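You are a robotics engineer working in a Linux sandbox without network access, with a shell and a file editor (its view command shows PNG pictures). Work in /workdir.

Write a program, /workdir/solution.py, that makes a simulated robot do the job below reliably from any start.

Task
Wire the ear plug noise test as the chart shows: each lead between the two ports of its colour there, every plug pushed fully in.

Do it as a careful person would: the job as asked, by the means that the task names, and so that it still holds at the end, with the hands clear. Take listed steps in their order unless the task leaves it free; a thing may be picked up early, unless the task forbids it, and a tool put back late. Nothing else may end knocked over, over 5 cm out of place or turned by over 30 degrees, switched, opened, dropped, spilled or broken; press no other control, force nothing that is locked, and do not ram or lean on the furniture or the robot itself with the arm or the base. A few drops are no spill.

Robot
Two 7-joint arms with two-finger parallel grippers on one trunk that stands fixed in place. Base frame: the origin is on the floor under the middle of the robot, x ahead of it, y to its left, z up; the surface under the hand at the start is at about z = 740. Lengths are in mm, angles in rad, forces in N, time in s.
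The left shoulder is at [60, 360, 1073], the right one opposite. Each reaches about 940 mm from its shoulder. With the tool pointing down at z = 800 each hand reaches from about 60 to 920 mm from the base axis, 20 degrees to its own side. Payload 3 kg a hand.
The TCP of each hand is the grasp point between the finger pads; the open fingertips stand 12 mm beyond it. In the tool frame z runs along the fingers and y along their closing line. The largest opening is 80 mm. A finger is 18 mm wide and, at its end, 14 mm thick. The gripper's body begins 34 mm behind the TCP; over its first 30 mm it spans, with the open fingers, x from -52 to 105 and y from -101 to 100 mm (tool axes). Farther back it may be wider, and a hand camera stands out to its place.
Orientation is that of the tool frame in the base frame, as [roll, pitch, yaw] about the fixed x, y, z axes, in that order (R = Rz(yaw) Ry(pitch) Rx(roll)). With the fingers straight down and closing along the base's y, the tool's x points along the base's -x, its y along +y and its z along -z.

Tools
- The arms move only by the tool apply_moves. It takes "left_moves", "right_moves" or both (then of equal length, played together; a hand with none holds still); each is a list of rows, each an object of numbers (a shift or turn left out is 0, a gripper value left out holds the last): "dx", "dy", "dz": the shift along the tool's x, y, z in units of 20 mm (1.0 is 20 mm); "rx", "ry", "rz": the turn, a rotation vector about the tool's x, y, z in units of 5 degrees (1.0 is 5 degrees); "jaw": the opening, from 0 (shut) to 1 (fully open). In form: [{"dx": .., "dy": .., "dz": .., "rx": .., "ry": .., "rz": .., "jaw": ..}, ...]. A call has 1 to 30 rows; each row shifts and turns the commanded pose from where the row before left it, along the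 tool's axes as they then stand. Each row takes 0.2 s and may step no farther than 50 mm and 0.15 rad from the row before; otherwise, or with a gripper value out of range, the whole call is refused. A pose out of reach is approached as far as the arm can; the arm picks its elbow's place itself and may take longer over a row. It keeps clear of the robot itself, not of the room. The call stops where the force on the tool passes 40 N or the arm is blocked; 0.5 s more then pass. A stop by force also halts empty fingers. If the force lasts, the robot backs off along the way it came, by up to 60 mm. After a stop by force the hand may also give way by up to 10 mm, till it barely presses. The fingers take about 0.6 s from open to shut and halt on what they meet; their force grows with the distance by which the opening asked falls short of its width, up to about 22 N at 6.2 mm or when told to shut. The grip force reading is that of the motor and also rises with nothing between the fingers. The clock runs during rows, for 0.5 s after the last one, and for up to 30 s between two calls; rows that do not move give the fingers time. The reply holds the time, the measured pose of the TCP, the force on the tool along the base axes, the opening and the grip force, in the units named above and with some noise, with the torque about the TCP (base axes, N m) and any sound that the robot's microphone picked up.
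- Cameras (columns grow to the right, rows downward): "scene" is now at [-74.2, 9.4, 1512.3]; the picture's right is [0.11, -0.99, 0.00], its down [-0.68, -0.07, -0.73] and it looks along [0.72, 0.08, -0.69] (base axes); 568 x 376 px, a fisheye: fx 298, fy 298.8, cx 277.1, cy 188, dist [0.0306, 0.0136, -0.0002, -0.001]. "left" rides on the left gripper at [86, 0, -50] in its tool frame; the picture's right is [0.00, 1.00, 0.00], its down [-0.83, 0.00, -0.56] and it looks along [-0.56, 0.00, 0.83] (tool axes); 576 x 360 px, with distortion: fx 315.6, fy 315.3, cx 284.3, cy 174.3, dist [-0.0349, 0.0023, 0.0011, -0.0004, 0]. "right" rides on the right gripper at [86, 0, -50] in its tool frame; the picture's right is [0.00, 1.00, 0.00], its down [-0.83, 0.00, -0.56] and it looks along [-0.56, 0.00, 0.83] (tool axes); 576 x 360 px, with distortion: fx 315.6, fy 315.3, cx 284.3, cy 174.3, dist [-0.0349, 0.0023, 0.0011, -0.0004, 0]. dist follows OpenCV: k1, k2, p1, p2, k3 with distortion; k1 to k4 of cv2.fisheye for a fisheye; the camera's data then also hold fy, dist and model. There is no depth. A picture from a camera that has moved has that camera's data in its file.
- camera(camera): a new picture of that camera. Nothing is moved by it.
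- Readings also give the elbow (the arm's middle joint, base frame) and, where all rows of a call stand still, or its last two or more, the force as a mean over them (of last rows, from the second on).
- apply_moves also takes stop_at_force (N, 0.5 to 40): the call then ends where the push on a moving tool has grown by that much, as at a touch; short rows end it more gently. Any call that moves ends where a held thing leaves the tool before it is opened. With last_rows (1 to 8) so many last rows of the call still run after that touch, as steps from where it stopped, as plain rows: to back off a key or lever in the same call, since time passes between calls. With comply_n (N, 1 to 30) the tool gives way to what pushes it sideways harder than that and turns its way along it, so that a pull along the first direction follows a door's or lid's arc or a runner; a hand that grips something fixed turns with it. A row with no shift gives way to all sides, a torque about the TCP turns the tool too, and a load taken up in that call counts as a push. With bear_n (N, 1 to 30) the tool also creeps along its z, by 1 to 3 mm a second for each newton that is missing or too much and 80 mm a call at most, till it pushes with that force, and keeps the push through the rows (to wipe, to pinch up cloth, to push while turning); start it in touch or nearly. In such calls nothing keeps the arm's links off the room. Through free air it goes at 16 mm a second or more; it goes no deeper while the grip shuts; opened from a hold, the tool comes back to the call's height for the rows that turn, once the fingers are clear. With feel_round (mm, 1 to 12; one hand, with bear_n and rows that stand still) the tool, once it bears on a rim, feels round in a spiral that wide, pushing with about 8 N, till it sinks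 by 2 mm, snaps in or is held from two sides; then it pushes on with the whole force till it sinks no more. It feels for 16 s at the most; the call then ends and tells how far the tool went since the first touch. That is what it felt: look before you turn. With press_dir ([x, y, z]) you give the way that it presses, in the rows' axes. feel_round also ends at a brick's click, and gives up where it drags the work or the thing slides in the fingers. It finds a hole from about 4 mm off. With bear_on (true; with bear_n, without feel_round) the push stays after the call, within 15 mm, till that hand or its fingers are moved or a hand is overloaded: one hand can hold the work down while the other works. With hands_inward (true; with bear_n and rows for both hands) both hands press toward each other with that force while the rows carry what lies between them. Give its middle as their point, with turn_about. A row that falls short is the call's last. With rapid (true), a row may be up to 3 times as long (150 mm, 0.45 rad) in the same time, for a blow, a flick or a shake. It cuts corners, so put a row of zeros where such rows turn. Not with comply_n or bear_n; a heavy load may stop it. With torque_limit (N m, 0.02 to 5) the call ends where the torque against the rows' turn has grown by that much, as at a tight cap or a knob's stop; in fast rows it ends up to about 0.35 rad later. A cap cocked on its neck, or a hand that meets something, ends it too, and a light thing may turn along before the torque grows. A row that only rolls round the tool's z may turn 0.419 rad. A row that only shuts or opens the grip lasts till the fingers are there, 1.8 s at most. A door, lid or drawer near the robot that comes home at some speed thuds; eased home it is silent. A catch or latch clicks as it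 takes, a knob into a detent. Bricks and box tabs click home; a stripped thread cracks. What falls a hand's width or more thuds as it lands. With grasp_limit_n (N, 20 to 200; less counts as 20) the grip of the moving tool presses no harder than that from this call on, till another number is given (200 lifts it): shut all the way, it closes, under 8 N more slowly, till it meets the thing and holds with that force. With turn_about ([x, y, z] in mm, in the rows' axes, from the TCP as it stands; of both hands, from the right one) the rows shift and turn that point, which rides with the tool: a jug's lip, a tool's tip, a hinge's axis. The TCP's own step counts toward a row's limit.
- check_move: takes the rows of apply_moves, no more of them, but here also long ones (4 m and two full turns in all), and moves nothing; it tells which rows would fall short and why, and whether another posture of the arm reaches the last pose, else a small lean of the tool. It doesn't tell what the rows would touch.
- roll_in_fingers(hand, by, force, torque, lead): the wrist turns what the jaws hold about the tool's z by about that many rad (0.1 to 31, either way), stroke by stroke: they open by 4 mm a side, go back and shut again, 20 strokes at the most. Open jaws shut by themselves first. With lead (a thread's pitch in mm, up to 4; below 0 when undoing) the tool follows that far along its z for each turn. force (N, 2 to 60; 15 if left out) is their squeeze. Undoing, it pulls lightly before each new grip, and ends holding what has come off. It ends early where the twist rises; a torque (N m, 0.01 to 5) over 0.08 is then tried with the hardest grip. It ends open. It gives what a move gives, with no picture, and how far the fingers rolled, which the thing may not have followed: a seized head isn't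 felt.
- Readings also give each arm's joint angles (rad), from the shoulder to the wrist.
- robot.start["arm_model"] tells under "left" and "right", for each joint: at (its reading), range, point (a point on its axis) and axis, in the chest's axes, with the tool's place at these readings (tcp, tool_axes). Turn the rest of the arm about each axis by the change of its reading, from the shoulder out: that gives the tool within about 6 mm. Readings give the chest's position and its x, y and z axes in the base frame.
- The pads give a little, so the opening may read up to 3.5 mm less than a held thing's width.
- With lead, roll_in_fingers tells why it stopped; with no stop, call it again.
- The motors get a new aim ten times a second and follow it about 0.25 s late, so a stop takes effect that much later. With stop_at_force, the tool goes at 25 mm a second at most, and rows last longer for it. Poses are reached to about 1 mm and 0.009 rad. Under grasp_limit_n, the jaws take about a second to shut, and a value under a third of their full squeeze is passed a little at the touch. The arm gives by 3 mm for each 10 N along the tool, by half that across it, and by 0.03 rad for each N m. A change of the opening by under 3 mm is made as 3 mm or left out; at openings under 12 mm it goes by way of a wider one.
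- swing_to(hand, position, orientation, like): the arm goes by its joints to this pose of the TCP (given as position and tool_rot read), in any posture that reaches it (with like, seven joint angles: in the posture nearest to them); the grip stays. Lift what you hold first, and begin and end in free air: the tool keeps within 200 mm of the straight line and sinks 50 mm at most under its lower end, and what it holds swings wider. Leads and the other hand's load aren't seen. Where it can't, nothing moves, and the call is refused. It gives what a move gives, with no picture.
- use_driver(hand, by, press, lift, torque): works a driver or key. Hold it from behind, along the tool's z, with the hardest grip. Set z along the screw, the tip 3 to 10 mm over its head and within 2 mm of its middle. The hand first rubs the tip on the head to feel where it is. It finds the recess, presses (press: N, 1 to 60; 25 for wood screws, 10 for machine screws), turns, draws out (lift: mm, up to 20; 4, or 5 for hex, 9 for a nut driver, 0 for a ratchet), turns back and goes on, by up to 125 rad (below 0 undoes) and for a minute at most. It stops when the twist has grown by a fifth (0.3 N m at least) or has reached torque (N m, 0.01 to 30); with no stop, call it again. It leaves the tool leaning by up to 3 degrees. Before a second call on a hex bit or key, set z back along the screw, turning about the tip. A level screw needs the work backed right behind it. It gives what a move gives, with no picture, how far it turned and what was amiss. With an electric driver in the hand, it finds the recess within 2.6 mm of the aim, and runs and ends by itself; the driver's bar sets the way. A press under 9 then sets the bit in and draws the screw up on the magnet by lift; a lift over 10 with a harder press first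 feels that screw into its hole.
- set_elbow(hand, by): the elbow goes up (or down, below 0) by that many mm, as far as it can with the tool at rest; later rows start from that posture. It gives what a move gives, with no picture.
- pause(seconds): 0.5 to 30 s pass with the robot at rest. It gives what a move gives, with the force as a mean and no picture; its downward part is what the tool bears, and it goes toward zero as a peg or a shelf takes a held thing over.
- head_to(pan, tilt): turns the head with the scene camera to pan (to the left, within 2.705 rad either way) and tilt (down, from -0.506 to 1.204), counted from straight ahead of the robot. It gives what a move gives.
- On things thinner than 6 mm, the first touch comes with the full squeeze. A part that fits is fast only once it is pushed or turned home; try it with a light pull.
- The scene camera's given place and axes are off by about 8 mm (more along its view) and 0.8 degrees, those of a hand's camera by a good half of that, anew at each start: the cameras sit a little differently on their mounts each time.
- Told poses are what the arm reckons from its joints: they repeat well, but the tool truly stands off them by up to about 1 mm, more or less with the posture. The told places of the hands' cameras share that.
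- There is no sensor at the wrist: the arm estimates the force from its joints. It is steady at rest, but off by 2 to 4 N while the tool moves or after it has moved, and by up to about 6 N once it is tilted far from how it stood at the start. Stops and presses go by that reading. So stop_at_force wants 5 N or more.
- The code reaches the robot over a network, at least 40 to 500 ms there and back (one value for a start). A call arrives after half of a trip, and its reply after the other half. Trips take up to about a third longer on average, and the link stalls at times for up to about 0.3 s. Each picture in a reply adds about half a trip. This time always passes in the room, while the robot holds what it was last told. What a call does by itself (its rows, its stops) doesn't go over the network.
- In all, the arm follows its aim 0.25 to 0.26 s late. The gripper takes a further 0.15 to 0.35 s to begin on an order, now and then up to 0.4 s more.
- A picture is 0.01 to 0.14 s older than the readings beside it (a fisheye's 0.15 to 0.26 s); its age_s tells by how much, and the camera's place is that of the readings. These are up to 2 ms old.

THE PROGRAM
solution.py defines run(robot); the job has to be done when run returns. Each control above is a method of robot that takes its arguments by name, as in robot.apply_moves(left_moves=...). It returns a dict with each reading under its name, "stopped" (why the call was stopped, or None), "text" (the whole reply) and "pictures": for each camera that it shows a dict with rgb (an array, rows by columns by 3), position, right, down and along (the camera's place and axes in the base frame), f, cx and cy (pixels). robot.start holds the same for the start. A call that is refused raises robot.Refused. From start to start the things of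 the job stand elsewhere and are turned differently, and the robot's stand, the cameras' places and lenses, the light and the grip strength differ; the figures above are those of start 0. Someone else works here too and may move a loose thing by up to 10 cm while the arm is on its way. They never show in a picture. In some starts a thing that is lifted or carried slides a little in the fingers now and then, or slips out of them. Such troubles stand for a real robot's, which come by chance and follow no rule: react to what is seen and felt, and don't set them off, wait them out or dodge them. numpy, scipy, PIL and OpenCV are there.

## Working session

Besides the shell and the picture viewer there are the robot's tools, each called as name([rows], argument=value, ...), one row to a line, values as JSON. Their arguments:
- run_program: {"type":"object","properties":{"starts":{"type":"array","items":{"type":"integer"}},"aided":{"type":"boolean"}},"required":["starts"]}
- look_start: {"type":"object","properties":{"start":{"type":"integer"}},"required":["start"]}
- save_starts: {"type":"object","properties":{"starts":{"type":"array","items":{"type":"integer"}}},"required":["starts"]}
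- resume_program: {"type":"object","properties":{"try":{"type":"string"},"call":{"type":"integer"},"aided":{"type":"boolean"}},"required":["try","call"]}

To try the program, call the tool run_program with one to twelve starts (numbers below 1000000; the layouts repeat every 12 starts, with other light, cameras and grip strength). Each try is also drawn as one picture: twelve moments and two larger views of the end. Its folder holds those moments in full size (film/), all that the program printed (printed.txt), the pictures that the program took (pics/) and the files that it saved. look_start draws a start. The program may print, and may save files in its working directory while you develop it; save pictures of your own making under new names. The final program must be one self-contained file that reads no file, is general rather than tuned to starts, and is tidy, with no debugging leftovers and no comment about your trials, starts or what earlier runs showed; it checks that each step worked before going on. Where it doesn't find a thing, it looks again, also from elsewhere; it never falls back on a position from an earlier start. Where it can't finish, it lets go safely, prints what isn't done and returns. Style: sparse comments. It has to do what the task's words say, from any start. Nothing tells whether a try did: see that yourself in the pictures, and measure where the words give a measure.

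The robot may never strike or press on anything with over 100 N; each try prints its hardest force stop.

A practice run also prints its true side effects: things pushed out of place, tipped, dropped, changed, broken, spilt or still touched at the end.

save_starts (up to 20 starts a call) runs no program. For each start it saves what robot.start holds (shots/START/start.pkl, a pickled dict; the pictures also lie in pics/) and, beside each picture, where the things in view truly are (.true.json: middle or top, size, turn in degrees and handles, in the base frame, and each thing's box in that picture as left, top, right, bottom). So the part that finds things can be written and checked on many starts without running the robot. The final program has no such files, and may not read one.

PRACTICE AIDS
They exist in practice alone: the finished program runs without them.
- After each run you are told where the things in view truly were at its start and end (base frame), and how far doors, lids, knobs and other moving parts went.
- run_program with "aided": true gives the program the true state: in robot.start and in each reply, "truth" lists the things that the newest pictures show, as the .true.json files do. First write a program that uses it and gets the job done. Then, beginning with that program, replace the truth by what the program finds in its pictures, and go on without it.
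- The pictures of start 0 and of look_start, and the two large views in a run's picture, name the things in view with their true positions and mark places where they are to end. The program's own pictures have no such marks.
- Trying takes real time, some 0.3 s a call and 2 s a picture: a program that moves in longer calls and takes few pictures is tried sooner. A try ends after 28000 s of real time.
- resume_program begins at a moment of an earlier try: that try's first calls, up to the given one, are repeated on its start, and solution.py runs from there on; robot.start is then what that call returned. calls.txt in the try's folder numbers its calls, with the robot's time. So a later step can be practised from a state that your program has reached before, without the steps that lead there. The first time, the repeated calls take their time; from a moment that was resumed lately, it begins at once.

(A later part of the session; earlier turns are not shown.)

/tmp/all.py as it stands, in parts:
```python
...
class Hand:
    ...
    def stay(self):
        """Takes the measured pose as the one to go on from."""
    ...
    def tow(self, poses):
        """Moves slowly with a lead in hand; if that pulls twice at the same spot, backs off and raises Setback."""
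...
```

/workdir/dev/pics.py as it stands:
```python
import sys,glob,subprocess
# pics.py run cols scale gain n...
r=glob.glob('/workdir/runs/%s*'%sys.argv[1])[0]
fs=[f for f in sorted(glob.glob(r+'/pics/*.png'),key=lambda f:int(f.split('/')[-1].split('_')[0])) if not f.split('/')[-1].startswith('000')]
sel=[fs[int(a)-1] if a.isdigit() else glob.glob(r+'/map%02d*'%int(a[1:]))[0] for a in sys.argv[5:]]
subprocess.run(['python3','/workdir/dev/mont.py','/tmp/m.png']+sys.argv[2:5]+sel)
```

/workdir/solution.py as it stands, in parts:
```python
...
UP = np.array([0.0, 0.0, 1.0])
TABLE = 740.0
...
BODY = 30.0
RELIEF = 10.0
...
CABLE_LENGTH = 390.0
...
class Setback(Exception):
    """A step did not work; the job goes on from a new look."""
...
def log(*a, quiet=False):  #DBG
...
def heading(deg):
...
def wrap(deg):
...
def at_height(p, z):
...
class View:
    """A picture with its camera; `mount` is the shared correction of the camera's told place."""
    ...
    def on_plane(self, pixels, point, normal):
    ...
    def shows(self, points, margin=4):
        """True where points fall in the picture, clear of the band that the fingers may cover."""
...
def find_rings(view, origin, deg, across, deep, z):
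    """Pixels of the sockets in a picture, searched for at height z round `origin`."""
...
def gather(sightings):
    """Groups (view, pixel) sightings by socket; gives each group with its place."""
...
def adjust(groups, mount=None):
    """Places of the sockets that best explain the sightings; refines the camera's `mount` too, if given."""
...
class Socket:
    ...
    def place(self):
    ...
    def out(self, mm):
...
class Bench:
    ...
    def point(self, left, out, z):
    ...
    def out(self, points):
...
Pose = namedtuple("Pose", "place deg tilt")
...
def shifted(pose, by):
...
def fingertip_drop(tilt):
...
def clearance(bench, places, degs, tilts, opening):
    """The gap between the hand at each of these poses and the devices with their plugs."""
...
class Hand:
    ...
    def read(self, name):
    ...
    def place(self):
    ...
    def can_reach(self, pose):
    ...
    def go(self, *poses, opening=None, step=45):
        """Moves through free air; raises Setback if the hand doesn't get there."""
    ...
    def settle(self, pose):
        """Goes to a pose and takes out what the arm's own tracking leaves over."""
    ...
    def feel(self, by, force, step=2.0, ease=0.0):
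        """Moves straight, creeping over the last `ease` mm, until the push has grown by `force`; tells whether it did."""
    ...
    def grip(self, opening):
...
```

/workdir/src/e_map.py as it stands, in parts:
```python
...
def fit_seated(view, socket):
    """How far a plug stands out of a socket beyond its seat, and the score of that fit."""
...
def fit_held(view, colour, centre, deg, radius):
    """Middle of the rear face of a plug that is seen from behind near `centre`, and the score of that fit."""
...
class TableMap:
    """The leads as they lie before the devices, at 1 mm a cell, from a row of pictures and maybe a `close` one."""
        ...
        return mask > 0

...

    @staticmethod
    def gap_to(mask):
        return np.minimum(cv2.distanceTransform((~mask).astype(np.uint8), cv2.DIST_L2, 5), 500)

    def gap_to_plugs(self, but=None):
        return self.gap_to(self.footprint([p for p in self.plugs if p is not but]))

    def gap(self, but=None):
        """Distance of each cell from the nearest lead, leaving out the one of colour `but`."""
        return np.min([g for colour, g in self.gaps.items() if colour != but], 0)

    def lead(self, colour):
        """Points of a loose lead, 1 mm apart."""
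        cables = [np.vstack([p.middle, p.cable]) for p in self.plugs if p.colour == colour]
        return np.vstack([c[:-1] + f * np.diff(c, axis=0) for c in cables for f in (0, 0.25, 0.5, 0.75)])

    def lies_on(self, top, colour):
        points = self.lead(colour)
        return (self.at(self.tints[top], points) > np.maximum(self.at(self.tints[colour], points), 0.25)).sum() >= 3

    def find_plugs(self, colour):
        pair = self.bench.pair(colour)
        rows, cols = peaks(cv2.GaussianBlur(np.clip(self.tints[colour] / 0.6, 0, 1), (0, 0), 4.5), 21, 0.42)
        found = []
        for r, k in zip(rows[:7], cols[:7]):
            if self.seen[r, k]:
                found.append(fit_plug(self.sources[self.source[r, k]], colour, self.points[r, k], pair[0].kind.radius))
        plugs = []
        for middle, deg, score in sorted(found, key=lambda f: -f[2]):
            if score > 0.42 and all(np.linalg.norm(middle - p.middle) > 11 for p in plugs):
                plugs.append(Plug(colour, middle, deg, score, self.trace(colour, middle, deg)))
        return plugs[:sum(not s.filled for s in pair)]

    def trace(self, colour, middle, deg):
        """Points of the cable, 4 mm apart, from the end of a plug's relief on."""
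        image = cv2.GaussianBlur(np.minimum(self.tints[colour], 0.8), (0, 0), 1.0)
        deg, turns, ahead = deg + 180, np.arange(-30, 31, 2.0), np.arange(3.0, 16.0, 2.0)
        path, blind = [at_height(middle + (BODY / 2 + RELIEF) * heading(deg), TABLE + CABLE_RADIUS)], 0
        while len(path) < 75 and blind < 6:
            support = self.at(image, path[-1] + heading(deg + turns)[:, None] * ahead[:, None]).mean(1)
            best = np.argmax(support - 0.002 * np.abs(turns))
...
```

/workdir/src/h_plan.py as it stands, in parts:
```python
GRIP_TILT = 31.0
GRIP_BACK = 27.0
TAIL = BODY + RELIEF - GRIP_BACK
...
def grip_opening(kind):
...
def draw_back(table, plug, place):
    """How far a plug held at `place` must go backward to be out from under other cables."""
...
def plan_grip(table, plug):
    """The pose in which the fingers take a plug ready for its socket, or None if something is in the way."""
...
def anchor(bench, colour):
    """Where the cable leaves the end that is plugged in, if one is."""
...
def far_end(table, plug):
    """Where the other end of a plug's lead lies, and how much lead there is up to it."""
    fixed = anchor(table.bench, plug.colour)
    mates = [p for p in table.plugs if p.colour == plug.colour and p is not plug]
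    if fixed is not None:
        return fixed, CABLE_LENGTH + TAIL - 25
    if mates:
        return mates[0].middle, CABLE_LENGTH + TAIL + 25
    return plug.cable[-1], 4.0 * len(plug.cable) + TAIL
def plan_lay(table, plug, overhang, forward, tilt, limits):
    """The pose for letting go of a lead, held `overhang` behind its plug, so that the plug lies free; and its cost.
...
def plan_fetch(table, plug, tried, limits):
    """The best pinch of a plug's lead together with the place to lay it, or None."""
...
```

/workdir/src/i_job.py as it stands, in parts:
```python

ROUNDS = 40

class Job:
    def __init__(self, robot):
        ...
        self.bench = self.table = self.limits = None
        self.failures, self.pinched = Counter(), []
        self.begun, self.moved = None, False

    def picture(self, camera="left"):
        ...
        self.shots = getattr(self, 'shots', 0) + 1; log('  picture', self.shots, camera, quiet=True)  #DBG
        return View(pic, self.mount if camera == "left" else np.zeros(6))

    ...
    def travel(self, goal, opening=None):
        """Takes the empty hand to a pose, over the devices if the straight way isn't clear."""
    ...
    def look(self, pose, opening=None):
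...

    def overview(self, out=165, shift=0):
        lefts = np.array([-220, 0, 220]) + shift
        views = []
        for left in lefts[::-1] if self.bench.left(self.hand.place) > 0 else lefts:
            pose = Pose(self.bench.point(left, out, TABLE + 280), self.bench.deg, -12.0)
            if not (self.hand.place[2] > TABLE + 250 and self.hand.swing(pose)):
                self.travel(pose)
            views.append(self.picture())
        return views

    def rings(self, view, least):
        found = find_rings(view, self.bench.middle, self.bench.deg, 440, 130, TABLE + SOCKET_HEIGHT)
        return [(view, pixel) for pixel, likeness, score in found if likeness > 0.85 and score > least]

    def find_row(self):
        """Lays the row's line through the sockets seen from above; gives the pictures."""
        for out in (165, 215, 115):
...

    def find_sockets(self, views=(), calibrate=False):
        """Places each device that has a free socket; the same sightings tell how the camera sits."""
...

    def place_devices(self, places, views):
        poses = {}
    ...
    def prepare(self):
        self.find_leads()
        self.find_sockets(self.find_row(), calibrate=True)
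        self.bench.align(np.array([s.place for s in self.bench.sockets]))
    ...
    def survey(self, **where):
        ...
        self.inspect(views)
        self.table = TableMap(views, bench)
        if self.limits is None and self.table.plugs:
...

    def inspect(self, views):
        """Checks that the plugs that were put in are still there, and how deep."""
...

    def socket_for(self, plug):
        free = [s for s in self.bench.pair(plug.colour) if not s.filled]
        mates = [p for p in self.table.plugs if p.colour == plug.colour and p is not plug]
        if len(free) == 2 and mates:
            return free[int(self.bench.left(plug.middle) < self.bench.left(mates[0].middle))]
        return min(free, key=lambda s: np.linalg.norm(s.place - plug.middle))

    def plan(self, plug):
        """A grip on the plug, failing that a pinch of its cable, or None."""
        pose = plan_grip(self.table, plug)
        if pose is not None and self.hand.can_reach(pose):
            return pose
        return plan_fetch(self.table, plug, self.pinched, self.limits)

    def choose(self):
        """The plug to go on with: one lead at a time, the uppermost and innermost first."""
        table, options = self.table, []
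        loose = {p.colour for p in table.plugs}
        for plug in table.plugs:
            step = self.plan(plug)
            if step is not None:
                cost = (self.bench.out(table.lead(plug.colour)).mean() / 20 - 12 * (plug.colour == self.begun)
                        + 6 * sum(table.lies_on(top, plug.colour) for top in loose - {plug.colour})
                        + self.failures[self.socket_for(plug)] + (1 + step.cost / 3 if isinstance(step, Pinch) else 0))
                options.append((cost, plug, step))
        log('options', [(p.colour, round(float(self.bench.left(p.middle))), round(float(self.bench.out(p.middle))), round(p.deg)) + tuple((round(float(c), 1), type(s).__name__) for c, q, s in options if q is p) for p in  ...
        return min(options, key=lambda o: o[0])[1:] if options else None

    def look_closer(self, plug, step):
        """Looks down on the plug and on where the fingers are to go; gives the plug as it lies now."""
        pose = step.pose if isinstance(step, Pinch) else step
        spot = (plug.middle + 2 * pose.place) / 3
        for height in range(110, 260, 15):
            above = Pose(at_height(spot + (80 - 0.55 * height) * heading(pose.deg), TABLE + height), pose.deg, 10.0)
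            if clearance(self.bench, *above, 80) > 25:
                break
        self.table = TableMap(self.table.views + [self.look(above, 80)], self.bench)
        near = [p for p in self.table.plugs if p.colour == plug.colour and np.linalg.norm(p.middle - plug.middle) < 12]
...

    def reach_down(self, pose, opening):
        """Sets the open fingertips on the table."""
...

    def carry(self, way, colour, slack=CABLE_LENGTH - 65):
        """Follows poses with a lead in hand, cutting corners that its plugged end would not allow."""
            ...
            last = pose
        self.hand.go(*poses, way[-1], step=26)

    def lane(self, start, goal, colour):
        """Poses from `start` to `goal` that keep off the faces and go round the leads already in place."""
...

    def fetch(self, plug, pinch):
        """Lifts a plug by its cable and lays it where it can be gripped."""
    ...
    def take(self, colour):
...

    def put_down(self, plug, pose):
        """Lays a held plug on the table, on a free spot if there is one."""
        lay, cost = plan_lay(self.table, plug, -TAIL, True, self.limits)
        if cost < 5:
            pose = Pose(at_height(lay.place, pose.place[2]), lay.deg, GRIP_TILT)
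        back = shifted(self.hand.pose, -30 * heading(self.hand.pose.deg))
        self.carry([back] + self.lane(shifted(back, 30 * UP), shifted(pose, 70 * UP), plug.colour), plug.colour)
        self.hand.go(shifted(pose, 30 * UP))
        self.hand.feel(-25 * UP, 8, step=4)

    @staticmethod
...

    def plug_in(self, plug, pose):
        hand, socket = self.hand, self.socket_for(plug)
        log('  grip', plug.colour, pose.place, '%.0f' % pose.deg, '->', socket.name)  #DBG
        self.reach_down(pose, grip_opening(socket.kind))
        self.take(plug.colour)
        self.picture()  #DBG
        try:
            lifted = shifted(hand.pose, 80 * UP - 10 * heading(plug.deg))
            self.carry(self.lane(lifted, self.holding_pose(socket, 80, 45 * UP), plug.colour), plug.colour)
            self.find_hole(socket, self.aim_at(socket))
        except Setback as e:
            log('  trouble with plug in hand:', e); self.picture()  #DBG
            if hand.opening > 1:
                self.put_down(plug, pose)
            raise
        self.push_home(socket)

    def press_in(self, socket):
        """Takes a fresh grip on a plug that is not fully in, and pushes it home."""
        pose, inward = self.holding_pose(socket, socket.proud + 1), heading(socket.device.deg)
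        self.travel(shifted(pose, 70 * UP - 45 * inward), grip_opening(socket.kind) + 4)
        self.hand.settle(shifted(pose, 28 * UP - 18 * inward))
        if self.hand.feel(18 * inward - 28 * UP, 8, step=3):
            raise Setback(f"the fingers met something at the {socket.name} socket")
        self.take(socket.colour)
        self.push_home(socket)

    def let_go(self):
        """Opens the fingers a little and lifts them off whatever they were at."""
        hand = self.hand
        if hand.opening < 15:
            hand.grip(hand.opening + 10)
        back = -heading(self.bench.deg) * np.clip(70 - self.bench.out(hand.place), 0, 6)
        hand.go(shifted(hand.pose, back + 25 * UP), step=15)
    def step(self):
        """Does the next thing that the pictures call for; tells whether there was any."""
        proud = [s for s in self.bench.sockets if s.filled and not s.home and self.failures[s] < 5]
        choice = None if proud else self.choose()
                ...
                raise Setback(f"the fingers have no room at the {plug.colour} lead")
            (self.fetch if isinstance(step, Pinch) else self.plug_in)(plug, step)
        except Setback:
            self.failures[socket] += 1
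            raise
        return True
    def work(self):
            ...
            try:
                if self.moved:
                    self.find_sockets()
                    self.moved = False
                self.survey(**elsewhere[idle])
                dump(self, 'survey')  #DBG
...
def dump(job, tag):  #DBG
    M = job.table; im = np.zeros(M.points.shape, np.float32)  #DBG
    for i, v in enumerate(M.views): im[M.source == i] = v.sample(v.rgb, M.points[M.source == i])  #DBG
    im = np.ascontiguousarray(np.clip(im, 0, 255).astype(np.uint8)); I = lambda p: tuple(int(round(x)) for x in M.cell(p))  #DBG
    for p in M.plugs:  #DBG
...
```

View /tmp/m.png

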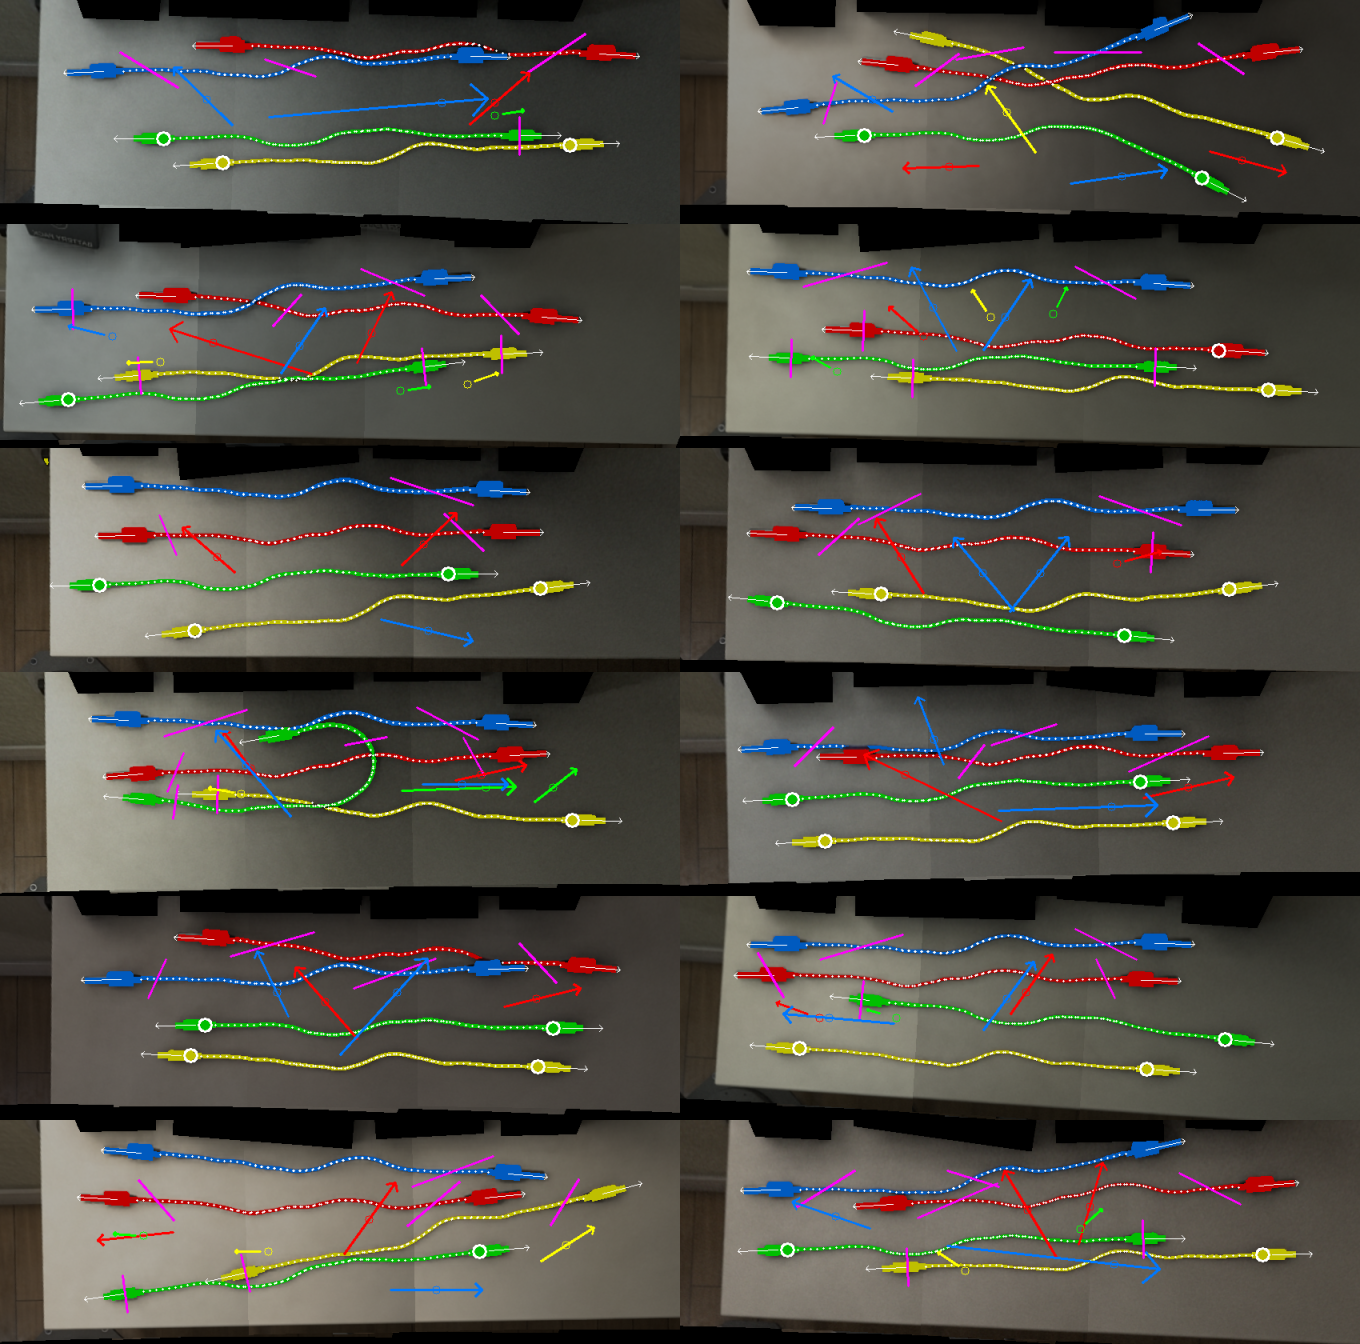

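```bash
cd /workdir && python3 - <<'E'
p='src/i_job.py'; s=open(p).read()
def rep(a,b,cnt=1):
    global s
    assert s.count(a)>=1,a
    s=s.replace(a,b) if cnt==0 else s.replace(a,b,cnt)
def between(a,b,new):
    global s
    i=s.index(a); j=s.index(b,i); s=s[:i]+new+s[j:]
rep('''        self.failures, self.pinched = Counter(), []
        self.begun, self.moved = None, False
''','''        self.failures, self.tried = Counter(), []
        self.begun = self.lost = None
''')
rep('''        return View(pic, self.mount if camera == "left" else np.zeros(6))''','''        pic['n'] = self.shots  #DBG
        return View(pic, self.mount if camera == "left" else np.zeros(6))''')
between("    def overview(self","    def rings(self",'''    def overview(self, out=165, shift=0):
        """Three pictures from above the leads; each swing also brings the elbow back up."""
        hand, bench, views = self.hand, self.bench, []
        if hand.place[2] < TABLE + 200:
            up = hand.pose._replace(place=at_height(hand.place, max(hand.place[2], TABLE + 115)))
            with suppress(Setback):
                hand.go(up, up._replace(place=bench.point(bench.left(up.place), max(bench.out(up.place), 165), TABLE + 230)))
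        lefts = np.array([-220, 0, 220]) + shift
        for left in lefts[::-1] if bench.left(hand.place) > 0 else lefts:
            pose = Pose(bench.point(left, out, TABLE + 280), bench.deg, -12.0)
            if not (hand.place[2] > TABLE + 135 and hand.swing(pose)):
                self.travel(pose)
            views.append(self.picture())
        return views

''')
between("    def find_sockets(self","    def place_devices(",'''    def look_into(self, left, deg, back, z):
        return self.look(Pose(self.bench.point(left, 0, TABLE + z) - back * heading(deg), deg, 25.0), 80)

    def find_sockets(self, views):
        """Places the devices; the same sightings tell how the camera sits on the hand."""
        bench, count = self.bench, len(self.bench.sockets)
        close, sightings = [], [s for view in views for s in self.rings(view, 0.72)]
        for swing, back, z in ((20, 125, 125), (-12, 150, 150), (5, 110, 110)):
            for i, left in enumerate(np.linspace(285, -285, 6) * np.sign(bench.left(self.hand.place))):
                close.append(self.look_into(left, bench.deg + swing * (-1) ** i, back, z))
                sightings = self.rings(close[-1], 0.72) + sightings
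            for _ in range(2):
                groups = sorted(gather(sightings), key=lambda g: -len(g[0]))[:count]
                groups.sort(key=lambda g: -bench.left(g[1]))
                places = adjust(groups, self.mount) if len(groups) > 5 else []
            log('sockets', [len(g[0]) for g in groups], 'mount', self.mount.round(5).tolist())  #DBG
            if len(places) == count and self.place_devices(dict(zip(bench.sockets, places)), close):
                return
        raise Setback("not all sockets were found")

    def find_again(self, device):
        """Looks round the place of a device that was moved for its free sockets."""
        bench, views = self.bench, []
        free = [s for s in device.sockets if not s.filled]
        known = [s.place for s in bench.sockets if s.device is not device]
        for side, swing in ((0, 0), (-70, 20), (70, -20), (-130, 0), (130, 0), (0, 30), (0, -30)):
            views.append(self.look_into(bench.left(device.face) + side, bench.deg + swing, 165, 165))
            groups = [g for g in gather([s for view in views for s in self.rings(view, 0.65)])
                      if np.linalg.norm(np.subtract(known, g[1]), axis=1).min() > 15
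                      and np.linalg.norm(g[1] - device.face) < device.width / 2 + 110]
            if len(views) > 2 and len(groups) == len(free):
                places = adjust(sorted(groups, key=lambda g: -bench.left(g[1])))
                if self.place_devices(dict(zip(free, places)), views):
                    return
        raise Setback(f"the {device.name} was not found again")

''')
rep("self.find_sockets(self.find_row(), calibrate=True)","self.find_sockets(self.find_row())")
rep("self.table = TableMap(views, bench)","self.table = TableMap(bench, views)")
between("    def inspect(self","    def socket_for(",'''    def sight(self, view, socket):
        """How far from its known place a picture shows an empty socket, or None if it shows none there."""
        deg = socket.device.deg
        for pixel, likeness, _ in find_rings(view, socket.place, deg, 14, 22, socket.place[2]):
            off = view.on_plane(pixel, socket.place, heading(deg))[0] - socket.place
            log('  ring off left %.2f up %.2f like %.2f score %.2f' % (off @ heading(deg + 90), off[2], likeness, _))  #DBG
            if likeness > 0.75 and np.linalg.norm(off) < 4:
                return off
        return None

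    def inspect(self, views):
        """Checks that the plugs that were put in are still there, and how deep."""
        for socket in [s for s in self.bench.sockets if s.filled]:
            fits = [fit_seated(v, socket) for v in views if v.shows(socket.out(BODY), 15)]
            proud, score = max(fits, key=lambda f: f[1], default=(0, 0))
            log('  inspect', socket.name, proud, '%.2f' % score)  #DBG
            for side in (-40, 40):
                if score < 0.42 or proud > 0.5:
                    above = socket.out(70) + side * heading(socket.device.deg + 90) + 150 * UP
                    view = self.look(Pose(above, socket.device.deg, 0.0))
                    proud, score = fit_seated(view, socket)
                    log('  inspect closer', socket.name, proud, '%.2f' % score)  #DBG
            if score > 0.3:
                socket.home, socket.proud = socket.home and proud < 1.5, proud + 2.5
            elif self.sight(view, socket) is not None:
                socket.filled = socket.home = False

''')
between("    def plan(self","    def look_closer(",'''    def plan(self, plug):
        """A grip on the plug, or else a pinch to move it to a better place, or None."""
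        pose = plan_grip(self.table, plug)
        if pose is not None and not self.hand.can_reach(pose):
            pose = None
        if pose is not None and all(np.linalg.norm(pose.place - place) > 4 for place in self.tried):
            return pose
        return plan_fetch(self.table, plug, self.tried, self.limits) or pose

    def choose(self):
        """The plug to go on with: one lead at a time, the uppermost and innermost first."""
        table, bench, options = self.table, self.bench, []
        for plug in table.plugs:
            step, socket, mate = self.plan(plug), self.socket_for(plug), table.mate(plug)
            if step is None:
                continue
            covers = sum(table.lies_on(top, plug.colour) for top in {p.colour for p in table.plugs} - {plug.colour})
            cost = (bench.out(table.lead(plug.colour)).mean() / 20 + 6 * covers - 12 * (plug.colour == self.begun)
                    + self.failures[socket] + (1 + step.cost / 3 if isinstance(step, Pinch) else 0))
            if mate and isinstance(step, Pinch):
                cost += bench.out(plug.middle) / 100
            elif mate:
                cost += abs(np.linalg.norm(socket.out(65) - mate.middle) - 350) / 50 + 6 * (bench.out(mate.middle) < 70)
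            options.append((cost, plug, step))
        log('options', [(p.colour, round(float(self.bench.left(p.middle))), round(float(self.bench.out(p.middle))), round(p.deg)) + tuple((round(float(c), 1), type(s).__name__) for c, q, s in options if q is p) for p in table.plugs])  #DBG
        return min(options, key=lambda o: o[0])[1:] if options else None

''')
rep('''        mates = [p for p in self.table.plugs if p.colour == plug.colour and p is not plug]
        if len(free) == 2 and mates:
            return free[int(self.bench.left(plug.middle) < self.bench.left(mates[0].middle))]''','''        mate = self.table.mate(plug)
        if mate:
            return free[int(self.bench.left(plug.middle) < self.bench.left(mate.middle))]''')
rep("self.table = TableMap(self.table.views + [self.look(above, 80)], self.bench)","self.table = TableMap(self.bench, self.table.views, self.look(above, 80))")
between("    def reach_down(self","    def carry(",'''    def reach_down(self, pose, opening, tolerance=2.6):
        """Sets the open fingertips on the table, or on what lies within `tolerance` of it."""
        hand = self.hand
        self.tried.append(pose.place)
        height = next((h for h in range(45, 200, 15) if clearance(self.bench, pose.place + h * UP, *pose[1:], 80) > 25), 200)
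        self.travel(shifted(pose, max(height, 90) * UP), opening)
        hand.go(shifted(pose, height * UP))
        if not hand.feel((22 - height) * UP, 9, step=10):
            hand.settle(shifted(pose, 20 * UP))
            hand.feel(-22.5 * UP, 6, step=3, ease=7 + tolerance)
        log('  down: off', hand.place - pose.place)  #DBG
        if hand.place[2] > pose.place[2] + tolerance:
            raise Setback("the fingers met something above the table")
        if hand.place[2] > pose.place[2] + 2.6:
            hand.feel(UP, 9)

''')
rep("        self.hand.go(*poses, way[-1], step=26)\n","        self.hand.tow(poses + way[-1:])\n")
between("    def fetch(self","    def put_down(",'''    def take(self, width, colour):
        if not -3.6 < self.hand.grip(0) - width < 0.8:
            raise Setback(f"the {colour} lead is not in the fingers")

    def fetch(self, plug, pinch):
        """Lifts a plug and lays it where it can be gripped for its socket."""
        hand, bench, lay, overhang = self.hand, self.bench, pinch.lay, max(pinch.overhang, 0)
        d = lay.deg + 180 * (not pinch.forward); q = lay.place + (pinch.overhang + 25) * heading(d); log('  lay', plug.colour, 'at (%.0f, %.0f, %.0f)' % (bench.left(q), bench.out(q), wrap(d)))  #DBG
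        log('  pinch', bench.left(pinch.pose.place).round(), bench.out(pinch.pose.place).round(), 'deg %.0f tilt %d open %.0f over %d fwd %s cost %.1f' % (pinch.pose[1:] + pinch[2:6]))  #DBG
        self.reach_down(pinch.pose, pinch.opening, 2.6 if overhang else 6.5)
        self.take(pinch.width, plug.colour)
        hanging = overhang + RELIEF + BODY + self.socket_for(plug).kind.pin
        height = 35 + hanging * min(0.45 + overhang / 250, 0.95)
        if anchor(bench, plug.colour) is not None:
            height = min(height, 0.6 * (CABLE_LENGTH - overhang - 65))
        ahead = heading(lay.deg + 180 * (not pinch.forward)) * (0.45 * overhang + 10)
        way = self.lane(shifted(hand.pose, height * UP), shifted(lay, ahead + height * UP), plug.colour)
        try:
            self.carry(way + [shifted(lay, 0.25 * ahead + 22 * UP)], plug.colour, CABLE_LENGTH - overhang - 55)
        except Setback:
            self.lower()
            raise
        self.picture()  #DBG
        hand.feel(lay.place - hand.pose.place, 8, step=5)
        hand.grip(pinch.width + 11)

    def lower(self):
        """Brings what the fingers hold down to the table where they are."""
        hand = self.hand
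        low = next((z for z in np.arange(TABLE + 21, hand.place[2], 5)
                    if clearance(self.bench, at_height(hand.place, z), *hand.pose[1:], 30) > 4), hand.place[2])
        if low < hand.place[2] - 3:
            hand.feel((low - hand.place[2]) * UP, 8, step=5)

''')
between("    def put_down(self","    @staticmethod",'''    def put_down(self, plug, pose):
        """Lays a held plug on the table, on a free spot if there is one."""
        lay, cost = plan_lay(self.table, plug, -TAIL, True, GRIP_TILT, self.limits)
        pose = lay if cost < 6 else pose
        back = shifted(self.hand.pose, -30 * heading(self.hand.pose.deg) * (self.bench.out(self.hand.place) < 100))
        with suppress(Setback):
            self.carry([back] + self.lane(shifted(back, 30 * UP), shifted(pose, 70 * UP), plug.colour), plug.colour)
        self.lower()

''')
between("    @staticmethod","    def plug_in(",'''    @staticmethod
    def holding_pose(socket, proud, shift=0.0, pitch=0.0):
        """The hand's pose with a plug in its usual grip that stands `proud` mm short of its seat."""
        drop = fingertip_drop(GRIP_TILT) - socket.kind.radius
        return Pose(socket.out(GRIP_BACK + proud) + drop * UP + shift, socket.device.deg, GRIP_TILT + pitch)

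    def aim_at(self, socket):
        """Looks at the socket past the held plug; gives the shift and pitch that make up for how the plug is held."""
        hand, deg, radius = self.hand, socket.device.deg, socket.kind.radius
        inward, left = heading(deg), heading(deg + 90)
        for side in (0, 16, -16):
            hand.go(self.holding_pose(socket, 80, 30 * UP + side * left), step=15)
            view = self.picture()
            usual = hand.place - (BODY - GRIP_BACK) * inward - (fingertip_drop(GRIP_TILT) - radius) * UP
            rear, score = fit_held(view, socket.colour, usual, deg, radius)
            slip = np.array([inward, left, UP]) @ (rear - usual) - 0.4 * UP
            log('  held', slip, '%.2f' % score)  #DBG
            if score < 0.35 or abs(slip[0]) > 7 or abs(slip[2]) > 3.5:
                raise Setback(f"the {socket.colour} plug has slipped in the fingers")
            off = self.sight(view, socket)
            if off is not None:
                # A rear end that sits high was lifted by its cable while the nose lay on the table.
                return off - slip[1] * left - slip[2] * UP, np.degrees(max(slip[2], 0) / BODY)
        self.lost = socket.device
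        raise Setback(f"the {socket.name} socket is not where it was")

    def find_hole(self, socket, shift, pitch):
        """Feels for the hole with the pin, a little higher or lower each time, and ends in line with it."""
        hand, pin, snaps = self.hand, socket.kind.pin, self.hand.snaps
        inward, left = heading(socket.device.deg), heading(socket.device.deg + 90)
        hand.go(self.holding_pose(socket, pin + 14, shift, pitch), step=15)
        for side, lift in ((0, 0), (0, 2), (0, -2), (0, 4), (0, -4), (2, 0), (-2, 0), (0, -6), (0, 6)):
            aside = side * left + lift * UP
            mouth = self.holding_pose(socket, pin, shift + aside, pitch)
            hand.settle(shifted(mouth, -5 * inward))
            touched = hand.feel(13 * inward, 6, step=1)
            depth = (hand.place - mouth.place) @ inward
            log('  poke', side, lift, 'depth %.1f side %.1f up %.1f' % (depth, (hand.place - mouth.place) @ left, (hand.place - mouth.place)[2]))  #DBG
            if touched and depth < 6 and hand.snaps == snaps:
                hand.feel(7 * inward, 9, step=1)
                touched = (hand.place - mouth.place) @ inward < depth + 1.8
                log('  again depth %.1f' % ((hand.place - mouth.place) @ inward), touched, 'F', np.array([inward, left, UP]) @ hand.read('contact_force'))  #DBG
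            if not touched or depth >= 6 or hand.snaps > snaps:
                if aside.any() and hand.snaps == snaps:
                    hand.feel(2 * inward - aside, 12, step=1)
                return
            hand.go(shifted(mouth, -5 * inward))
        raise Setback(f"the {socket.colour} plug missed the {socket.name} socket")

    def push_home(self, socket, snaps):
        """Pushes a plug that has entered its socket until one more snap is heard, then lets go of it."""
        hand, inward = self.hand, heading(socket.device.deg)
        seat = hand.place + ((self.holding_pose(socket, 0).place - hand.place) @ inward) * inward
        socket.filled = True
        for extra in (4, 7, 11, 16):
            stray = hand.place - seat - ((hand.place - seat) @ inward) * inward
            if hand.snaps > snaps or hand.feel(((seat - hand.pose.place) @ inward + extra) * inward - stray, 28, step=5):
                break
            log('  push', np.array([inward, heading(socket.device.deg + 90), UP]) @ (hand.place - seat), hand.reply.get('heard'), 'F', np.array([inward, heading(socket.device.deg + 90), UP]) @ hand.read('contact_force'))  #DBG
        socket.home = hand.snaps > snaps
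        hand.stay()
        hand.feel(-1.0 * inward, 26)
        hand.grip(grip_opening(socket.kind) + 4)
        hand.go(shifted(hand.pose, 28 * UP - 18 * inward), shifted(hand.pose, 70 * UP - 45 * inward), step=15)
        self.picture()  #DBG
        if not socket.home:
            raise Setback(f"the {socket.colour} plug did not seat in the {socket.name} socket")

''')
between("    def plug_in(","    def let_go(",'''    def plug_in(self, plug, pose):
        hand, socket = self.hand, self.socket_for(plug)
        log('  grip', plug.colour, pose.place, '%.0f' % pose.deg, '->', socket.name, 'back', draw_back(self.table, plug, pose.place))  #DBG
        self.reach_down(pose, grip_opening(socket.kind))
        self.take(2 * socket.kind.radius, plug.colour)
        snaps = hand.snaps
        try:
            free = shifted(hand.pose, 6 * UP - draw_back(self.table, plug, pose.place) * heading(plug.deg))
            way = self.lane(shifted(free, 74 * UP), self.holding_pose(socket, 80, 45 * UP), plug.colour)
            self.carry([free] + way, plug.colour)
            self.find_hole(socket, *self.aim_at(socket))
        except Setback as e:  #DBG
            log('  trouble with plug in hand:', e); self.picture()  #DBG
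            if hand.opening > 1:  #DBG
                self.put_down(plug, pose)  #DBG
            raise  #DBG
        except Setback:
            if hand.opening > 1:
                self.put_down(plug, pose)
            raise
        self.push_home(socket, snaps)

    def press_in(self, socket):
        """Takes a fresh grip on a plug that is not fully in, and pushes it home."""
        pose, inward = self.holding_pose(socket, socket.proud), heading(socket.device.deg)
        self.travel(shifted(pose, 70 * UP - 45 * inward), grip_opening(socket.kind) + 4)
        self.hand.settle(shifted(pose, 28 * UP - 18 * inward))
        if self.hand.feel(18 * inward - 28 * UP, 8, step=3):
            raise Setback(f"the fingers met something at the {socket.name} socket")
        self.take(2 * socket.kind.radius, socket.colour)
        self.push_home(socket, self.hand.snaps)

''')
rep("s.filled and not s.home and self.failures[s] < 5]","s.filled and not s.home and self.failures[s] < 9]")
rep('''            (self.fetch if isinstance(step, Pinch) else self.plug_in)(plug, step)
        except Setback:
            self.failures[socket] += 1
            raise''','''            if isinstance(step, Pinch):
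                self.failures[socket] += 1
                self.fetch(plug, step)
            else:
                self.plug_in(plug, step)
        except Setback:
            self.failures[socket] += 3
            raise''')
rep('''                if self.moved:
                    self.find_sockets()
                    self.moved = False
''','''                if self.lost:
                    device, self.lost = self.lost, None
                    self.find_again(device)
''')
rep("ROUNDS = 40","ROUNDS = 32")
rep("for i, v in enumerate(M.views): im[M.source == i]","for i, v in enumerate(M.sources): im[M.source == i]")
rep("    im = np.ascontiguousarray(np.clip(im, 0, 255)","    im[M.gap_aloft == 0] = 200  #DBG\n    im = np.ascontiguousarray(np.clip(im, 0, 255)")
s+='''    import pickle; b = job.bench; pickle.dump(dict(middle=b.middle, deg=b.deg, devices=[(d.face, d.deg) for d in b.devices], sockets=[(s.colour, s.filled, s.home) for s in b.sockets], views=[v.pic['n'] for v in M.sources], limits=job.limits, tried=job.tried), open(name + '.pkl', 'wb'))  #DBG
'''
open(p,'w').write(s)

p='src/e_map.py'; s=open(p).read()
rep('''    def lead(self, colour):''','''    def mate(self, plug):
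        return next((p for p in self.plugs if p.colour == plug.colour and p is not plug), None)

    def lead(self, colour):''')
open(p,'w').write(s)
p='src/h_plan.py'; s=open(p).read()
rep('''    fixed = anchor(table.bench, plug.colour)
    mates = [p for p in table.plugs if p.colour == plug.colour and p is not plug]
''','''    fixed, mate = anchor(table.bench, plug.colour), table.mate(plug)
''')
rep('''    if mates:
        return mates[0].middle,''','''    if mate:
        return mate.middle,''')
open(p,'w').write(s)
E
sed -i "s/glob.glob(r+'\/map%02d\*'%int(a\[1:\]))/glob.glob(r+'\/map%02d*.jpg'%int(a[1:]))/" dev/pics.py
python3 dev/build.py; python3 -m pyflakes solution.py 2>/dev/null | head
```

```text
1397 lines
```

```bash
cd /workdir && python3 - <<'E'
p='src/i_job.py'; s=open(p).read()
s=s.replace('''        socket.home = hand.snaps > snaps
''','''        socket.home = hand.snaps > snaps
        if socket.home:
            socket.device.face = socket.device.face + max((hand.place - seat) @ inward - 4, 0) * inward
''')
open(p,'w').write(s)
E
python3 dev/build.py
```

```text
1399 lines
```

run_program(starts=[17,12,18,16])

```text
start 17: the program ran to its end; ended at 800 s after 480 calls; force stops 0; side effects: none; picture: runs/016_start17/film.png
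truly, at the start (base frame, mm): yellow lead middle [578.0, 261.0, 743.0]; yellow plug middle [754.0, 412.0, 746.0], turned -51.0 degrees; blue lead middle [619.0, 146.0, 743.0]; blue plug middle [792.0, 312.0, 747.0], turned 134.0 degrees; blue plug middle [448.0, -22.0, 747.0], turned -45.0 degrees; red lead middle [550.0, 138.0, 743.0]; red plug middle [715.0, 312.0, 747.0], turned 133.0 degrees; red plug middle [386.0, -37.0, 747.0], turned -20.0 degrees; green lead middle [465.0, 190.0, 743.0]; green plug middle [617.0, 363.0, 746.0], turned -41.0 degrees; green plug middle [318.0, 14.0, 746.0], turned 140.0 degrees; battery pack middle [497.0, -120.0, 784.0], turned -130.0 degrees; wiring chart middle [775.0, -24.0, 934.0], turned -135.0 degrees; level meter middle [638.0, 6.0, 799.0], turned -135.0 degrees; test ear block middle [774.0, 152.0, 787.0], turned -139.0 degrees; tone speaker middle [885.0, 248.0, 816.0], turned -136.0 degrees
truly, at the end (base frame, mm): yellow lead middle [669.0, 272.0, 766.0]; yellow plug middle [844.0, 292.0, 780.0], turned -132.0 degrees; yellow plug middle [647.0, 107.0, 780.0], turned -143.0 degrees; blue lead middle [597.0, 213.0, 762.0]; blue plug middle [764.0, 206.0, 780.0], turned -139.0 degrees; blue plug middle [615.0, 65.0, 780.0], turned -135.0 degrees; red lead middle [569.0, 190.0, 760.0]; red plug middle [718.0, 167.0, 780.0], turned -139.0 degrees; red plug middle [579.0, 28.0, 780.0], turned -136.0 degrees; green lead middle [401.0, 32.0, 758.0]; green plug middle [535.0, -2.0, 779.0], turned -130.0 degrees; green plug middle [454.0, -80.0, 779.0], turned -148.0 degrees; tone speaker middle [887.0, 246.0, 816.0], turned -137.0 degrees; test ear block middle [777.0, 145.0, 787.0], turned -139.0 degrees; wiring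 chart middle [775.0, -24.0, 934.0], turned -135.0 degrees; level meter middle [639.0, 5.0, 799.0], turned -135.0 degrees
Setback: the fingers met something above the table
All eight plugs are seated.

start 12: the program ran to its end; ended at 1453 s after 762 calls; force stops 1, the hardest at 40 N; side effects: none; picture: runs/016_start12/film.png
truly, at the start (base frame, mm): yellow lead middle [608.0, 286.0, 743.0]; yellow plug middle [785.0, 436.0, 746.0], turned -47.0 degrees; yellow plug middle [431.0, 136.0, 746.0], turned 126.0 degrees; blue lead middle [584.0, 113.0, 743.0]; blue plug middle [767.0, 268.0, 747.0], turned 130.0 degrees; blue plug middle [404.0, -45.0, 747.0], turned -49.0 degrees; red lead middle [714.0, 208.0, 743.0]; red plug middle [886.0, 375.0, 747.0], turned 134.0 degrees; red plug middle [542.0, 40.0, 747.0], turned -45.0 degrees; green lead middle [570.0, 220.0, 743.0]; green plug middle [738.0, 376.0, 746.0], turned -47.0 degrees; green plug middle [400.0, 65.0, 746.0], turned 132.0 degrees; battery pack middle [511.0, -115.0, 784.0], turned -138.0 degrees; level meter middle [638.0, 5.0, 799.0], turned -135.0 degrees; wiring chart middle [771.0, -35.0, 934.0], turned -136.0 degrees
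truly, at the end (base frame, mm): yellow lead middle [667.0, 271.0, 771.0]; yellow plug middle [844.0, 291.0, 780.0], turned -135.0 degrees; yellow plug middle [647.0, 107.0, 780.0], turned -136.0 degrees; blue lead middle [606.0, 221.0, 765.0]; blue plug middle [771.0, 206.0, 780.0], turned -135.0 degrees; blue plug middle [616.0, 65.0, 780.0], turned -135.0 degrees; red lead middle [591.0, 198.0, 760.0]; red plug middle [728.0, 164.0, 780.0], turned 45.0 degrees; red plug middle [579.0, 28.0, 780.0], turned 44.0 degrees; green lead middle [450.0, 68.0, 762.0]; green plug middle [536.0, -1.0, 779.0], turned 39.0 degrees; green plug middle [468.0, -65.0, 780.0], turned 63.0 degrees; tone speaker middle [887.0, 246.0, 816.0], turned -136.0 degrees; test ear block middle [788.0, 145.0, 787.0], turned -135.0 degrees; wiring chart middle [771.0, -35.0, 934.0], turned -136.0 degrees; level meter middle [639.0, 5.0, 799.0], turned -135.0 degrees
Setback: the fingers met something above the table
Setback: the blue plug did not seat in the level meter LEFT socket
Setback: the fingers met something above the table
Setback: the green lead is not in the fingers
Setback: the green plug has slipped in the fingers
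All eight plugs are seated.

start 18: the program ran to its end; ended at 1518 s after 872 calls; force stops 1, the hardest at 40 N; side effects: none; picture: runs/016_start18/film.png
truly, at the start (base frame, mm): yellow lead middle [681.0, 269.0, 743.0]; yellow plug middle [832.0, 445.0, 746.0], turned -42.0 degrees; yellow plug middle [533.0, 91.0, 746.0], turned 135.0 degrees; blue lead middle [684.0, 117.0, 743.0]; blue plug middle [850.0, 290.0, 747.0], turned 126.0 degrees; blue plug middle [518.0, -56.0, 748.0], turned -34.0 degrees; red lead middle [658.0, 167.0, 743.0]; red plug middle [834.0, 329.0, 747.0], turned 130.0 degrees; red plug middle [482.0, 4.0, 747.0], turned -37.0 degrees; green lead middle [615.0, 154.0, 747.0]; green plug middle [642.0, 99.0, 746.0], turned -55.0 degrees; green plug middle [467.0, 33.0, 746.0], turned -40.0 degrees; battery pack middle [579.0, -127.0, 784.0], turned -135.0 degrees; level meter middle [709.0, 5.0, 799.0], turned -135.0 degrees
truly, at the end (base frame, mm): yellow lead middle [736.0, 277.0, 765.0]; yellow plug middle [718.0, 107.0, 780.0], turned -138.0 degrees; blue lead middle [667.0, 183.0, 760.0]; blue plug middle [842.0, 206.0, 780.0], turned -135.0 degrees; blue plug middle [687.0, 64.0, 780.0], turned 47.0 degrees; red lead middle [669.0, 166.0, 761.0]; red plug middle [650.0, 28.0, 780.0], turned -135.0 degrees; green lead middle [546.0, 61.0, 764.0]; green plug middle [530.0, -77.0, 779.0], turned -135.0 degrees; green plug middle [606.0, -2.0, 780.0], turned -136.0 degrees; battery pack middle [580.0, -127.0, 784.0], turned -135.0 degrees; level meter middle [710.0, 5.0, 799.0], turned -135.0 degrees; wiring chart middle [844.0, -23.0, 934.0], turned -135.0 degrees
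Setback: the red plug has slipped in the fingers
Setback: the red plug has slipped in the fingers
Setback: the red plug has slipped in the fingers
Setback: the red plug has slipped in the fingers
Setback: the red plug has slipped in the fingers
Setback: the yellow plug did not seat in the speaker INPUT socket
Setback: the yellow plug did not seat in the speaker INPUT socket
Setback: the yellow plug did not seat in the speaker INPUT socket
Setback: the red plug has slipped in the fingers
Setback: the hand did not get to where it was sent
Not done: no plug is seated in speaker INPUT

start 16: the program ran to its end; ended at 1392 s after 858 calls; force stops 0; side effects: none; picture: runs/016_start16/film.png
truly, at the start (base frame, mm): yellow lead middle [621.0, 267.0, 743.0]; yellow plug middle [804.0, 410.0, 746.0], turned -49.0 degrees; yellow plug middle [438.0, 125.0, 746.0], turned 123.0 degrees; blue lead middle [673.0, 108.0, 743.0]; blue plug middle [842.0, 278.0, 747.0], turned 135.0 degrees; blue plug middle [506.0, -64.0, 747.0], turned -44.0 degrees; red lead middle [645.0, 158.0, 743.0]; red plug middle [817.0, 326.0, 747.0], turned 132.0 degrees; red plug middle [473.0, -9.0, 747.0], turned -42.0 degrees; green lead middle [566.0, 159.0, 743.0]; green plug middle [733.0, 316.0, 746.0], turned -46.0 degrees; green plug middle [398.0, 2.0, 746.0], turned 133.0 degrees; battery pack middle [579.0, -127.0, 784.0], turned -135.0 degrees; level meter middle [693.0, 16.0, 799.0], turned -141.0 degrees
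truly, at the end (base frame, mm): yellow lead middle [727.0, 277.0, 762.0]; yellow plug middle [894.0, 290.0, 780.0], turned -64.0 degrees; yellow plug middle [713.0, 111.0, 779.0], turned -146.0 degrees; blue lead middle [667.0, 221.0, 760.0]; blue plug middle [826.0, 210.0, 780.0], turned -134.0 degrees; blue plug middle [686.0, 64.0, 780.0], turned -135.0 degrees; red lead middle [620.0, 185.0, 759.0]; red plug middle [784.0, 167.0, 780.0], turned -134.0 degrees; red plug middle [641.0, 36.0, 780.0], turned -141.0 degrees; green lead middle [479.0, 51.0, 750.0]; green plug middle [620.0, 41.0, 746.0], turned -129.0 degrees; green plug middle [530.0, -78.0, 779.0], turned 76.0 degrees; level meter middle [709.0, 4.0, 799.0], turned -135.0 degrees; battery pack middle [580.0, -127.0, 784.0], turned -135.0 degrees; test ear block middle [844.0, 150.0, 787.0], turned -134.0 degrees; wiring chart middle [883.0, 10.0, 934.0], turned -134.0 degrees
Setback: the blue plug missed the test ears LEFT socket
Setback: the fingers met something above the table
Setback: the red plug did not seat in the level meter RIGHT socket
Setback: the red plug did not seat in the level meter RIGHT socket
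Setback: the red plug did not seat in the level meter RIGHT socket
Setback: the green plug did not seat in the level meter POWER socket
Setback: the green lead is not in the fingers
Setback: the green lead is not in the fingers
Setback: the yellow plug did not seat in the speaker INPUT socket
Setback: the yellow plug did not seat in the speaker INPUT socket
Setback: the yellow plug did not seat in the speaker INPUT socket
Setback: the yellow plug did not seat in the level meter TONE socket
Setback: the yellow plug did not seat in the level meter TONE socket
Setback: the yellow plug did not seat in the level meter TONE socket
Not done: no plug is seated in speaker INPUT, level meter TONE, level meter RIGHT, level meter POWER
```

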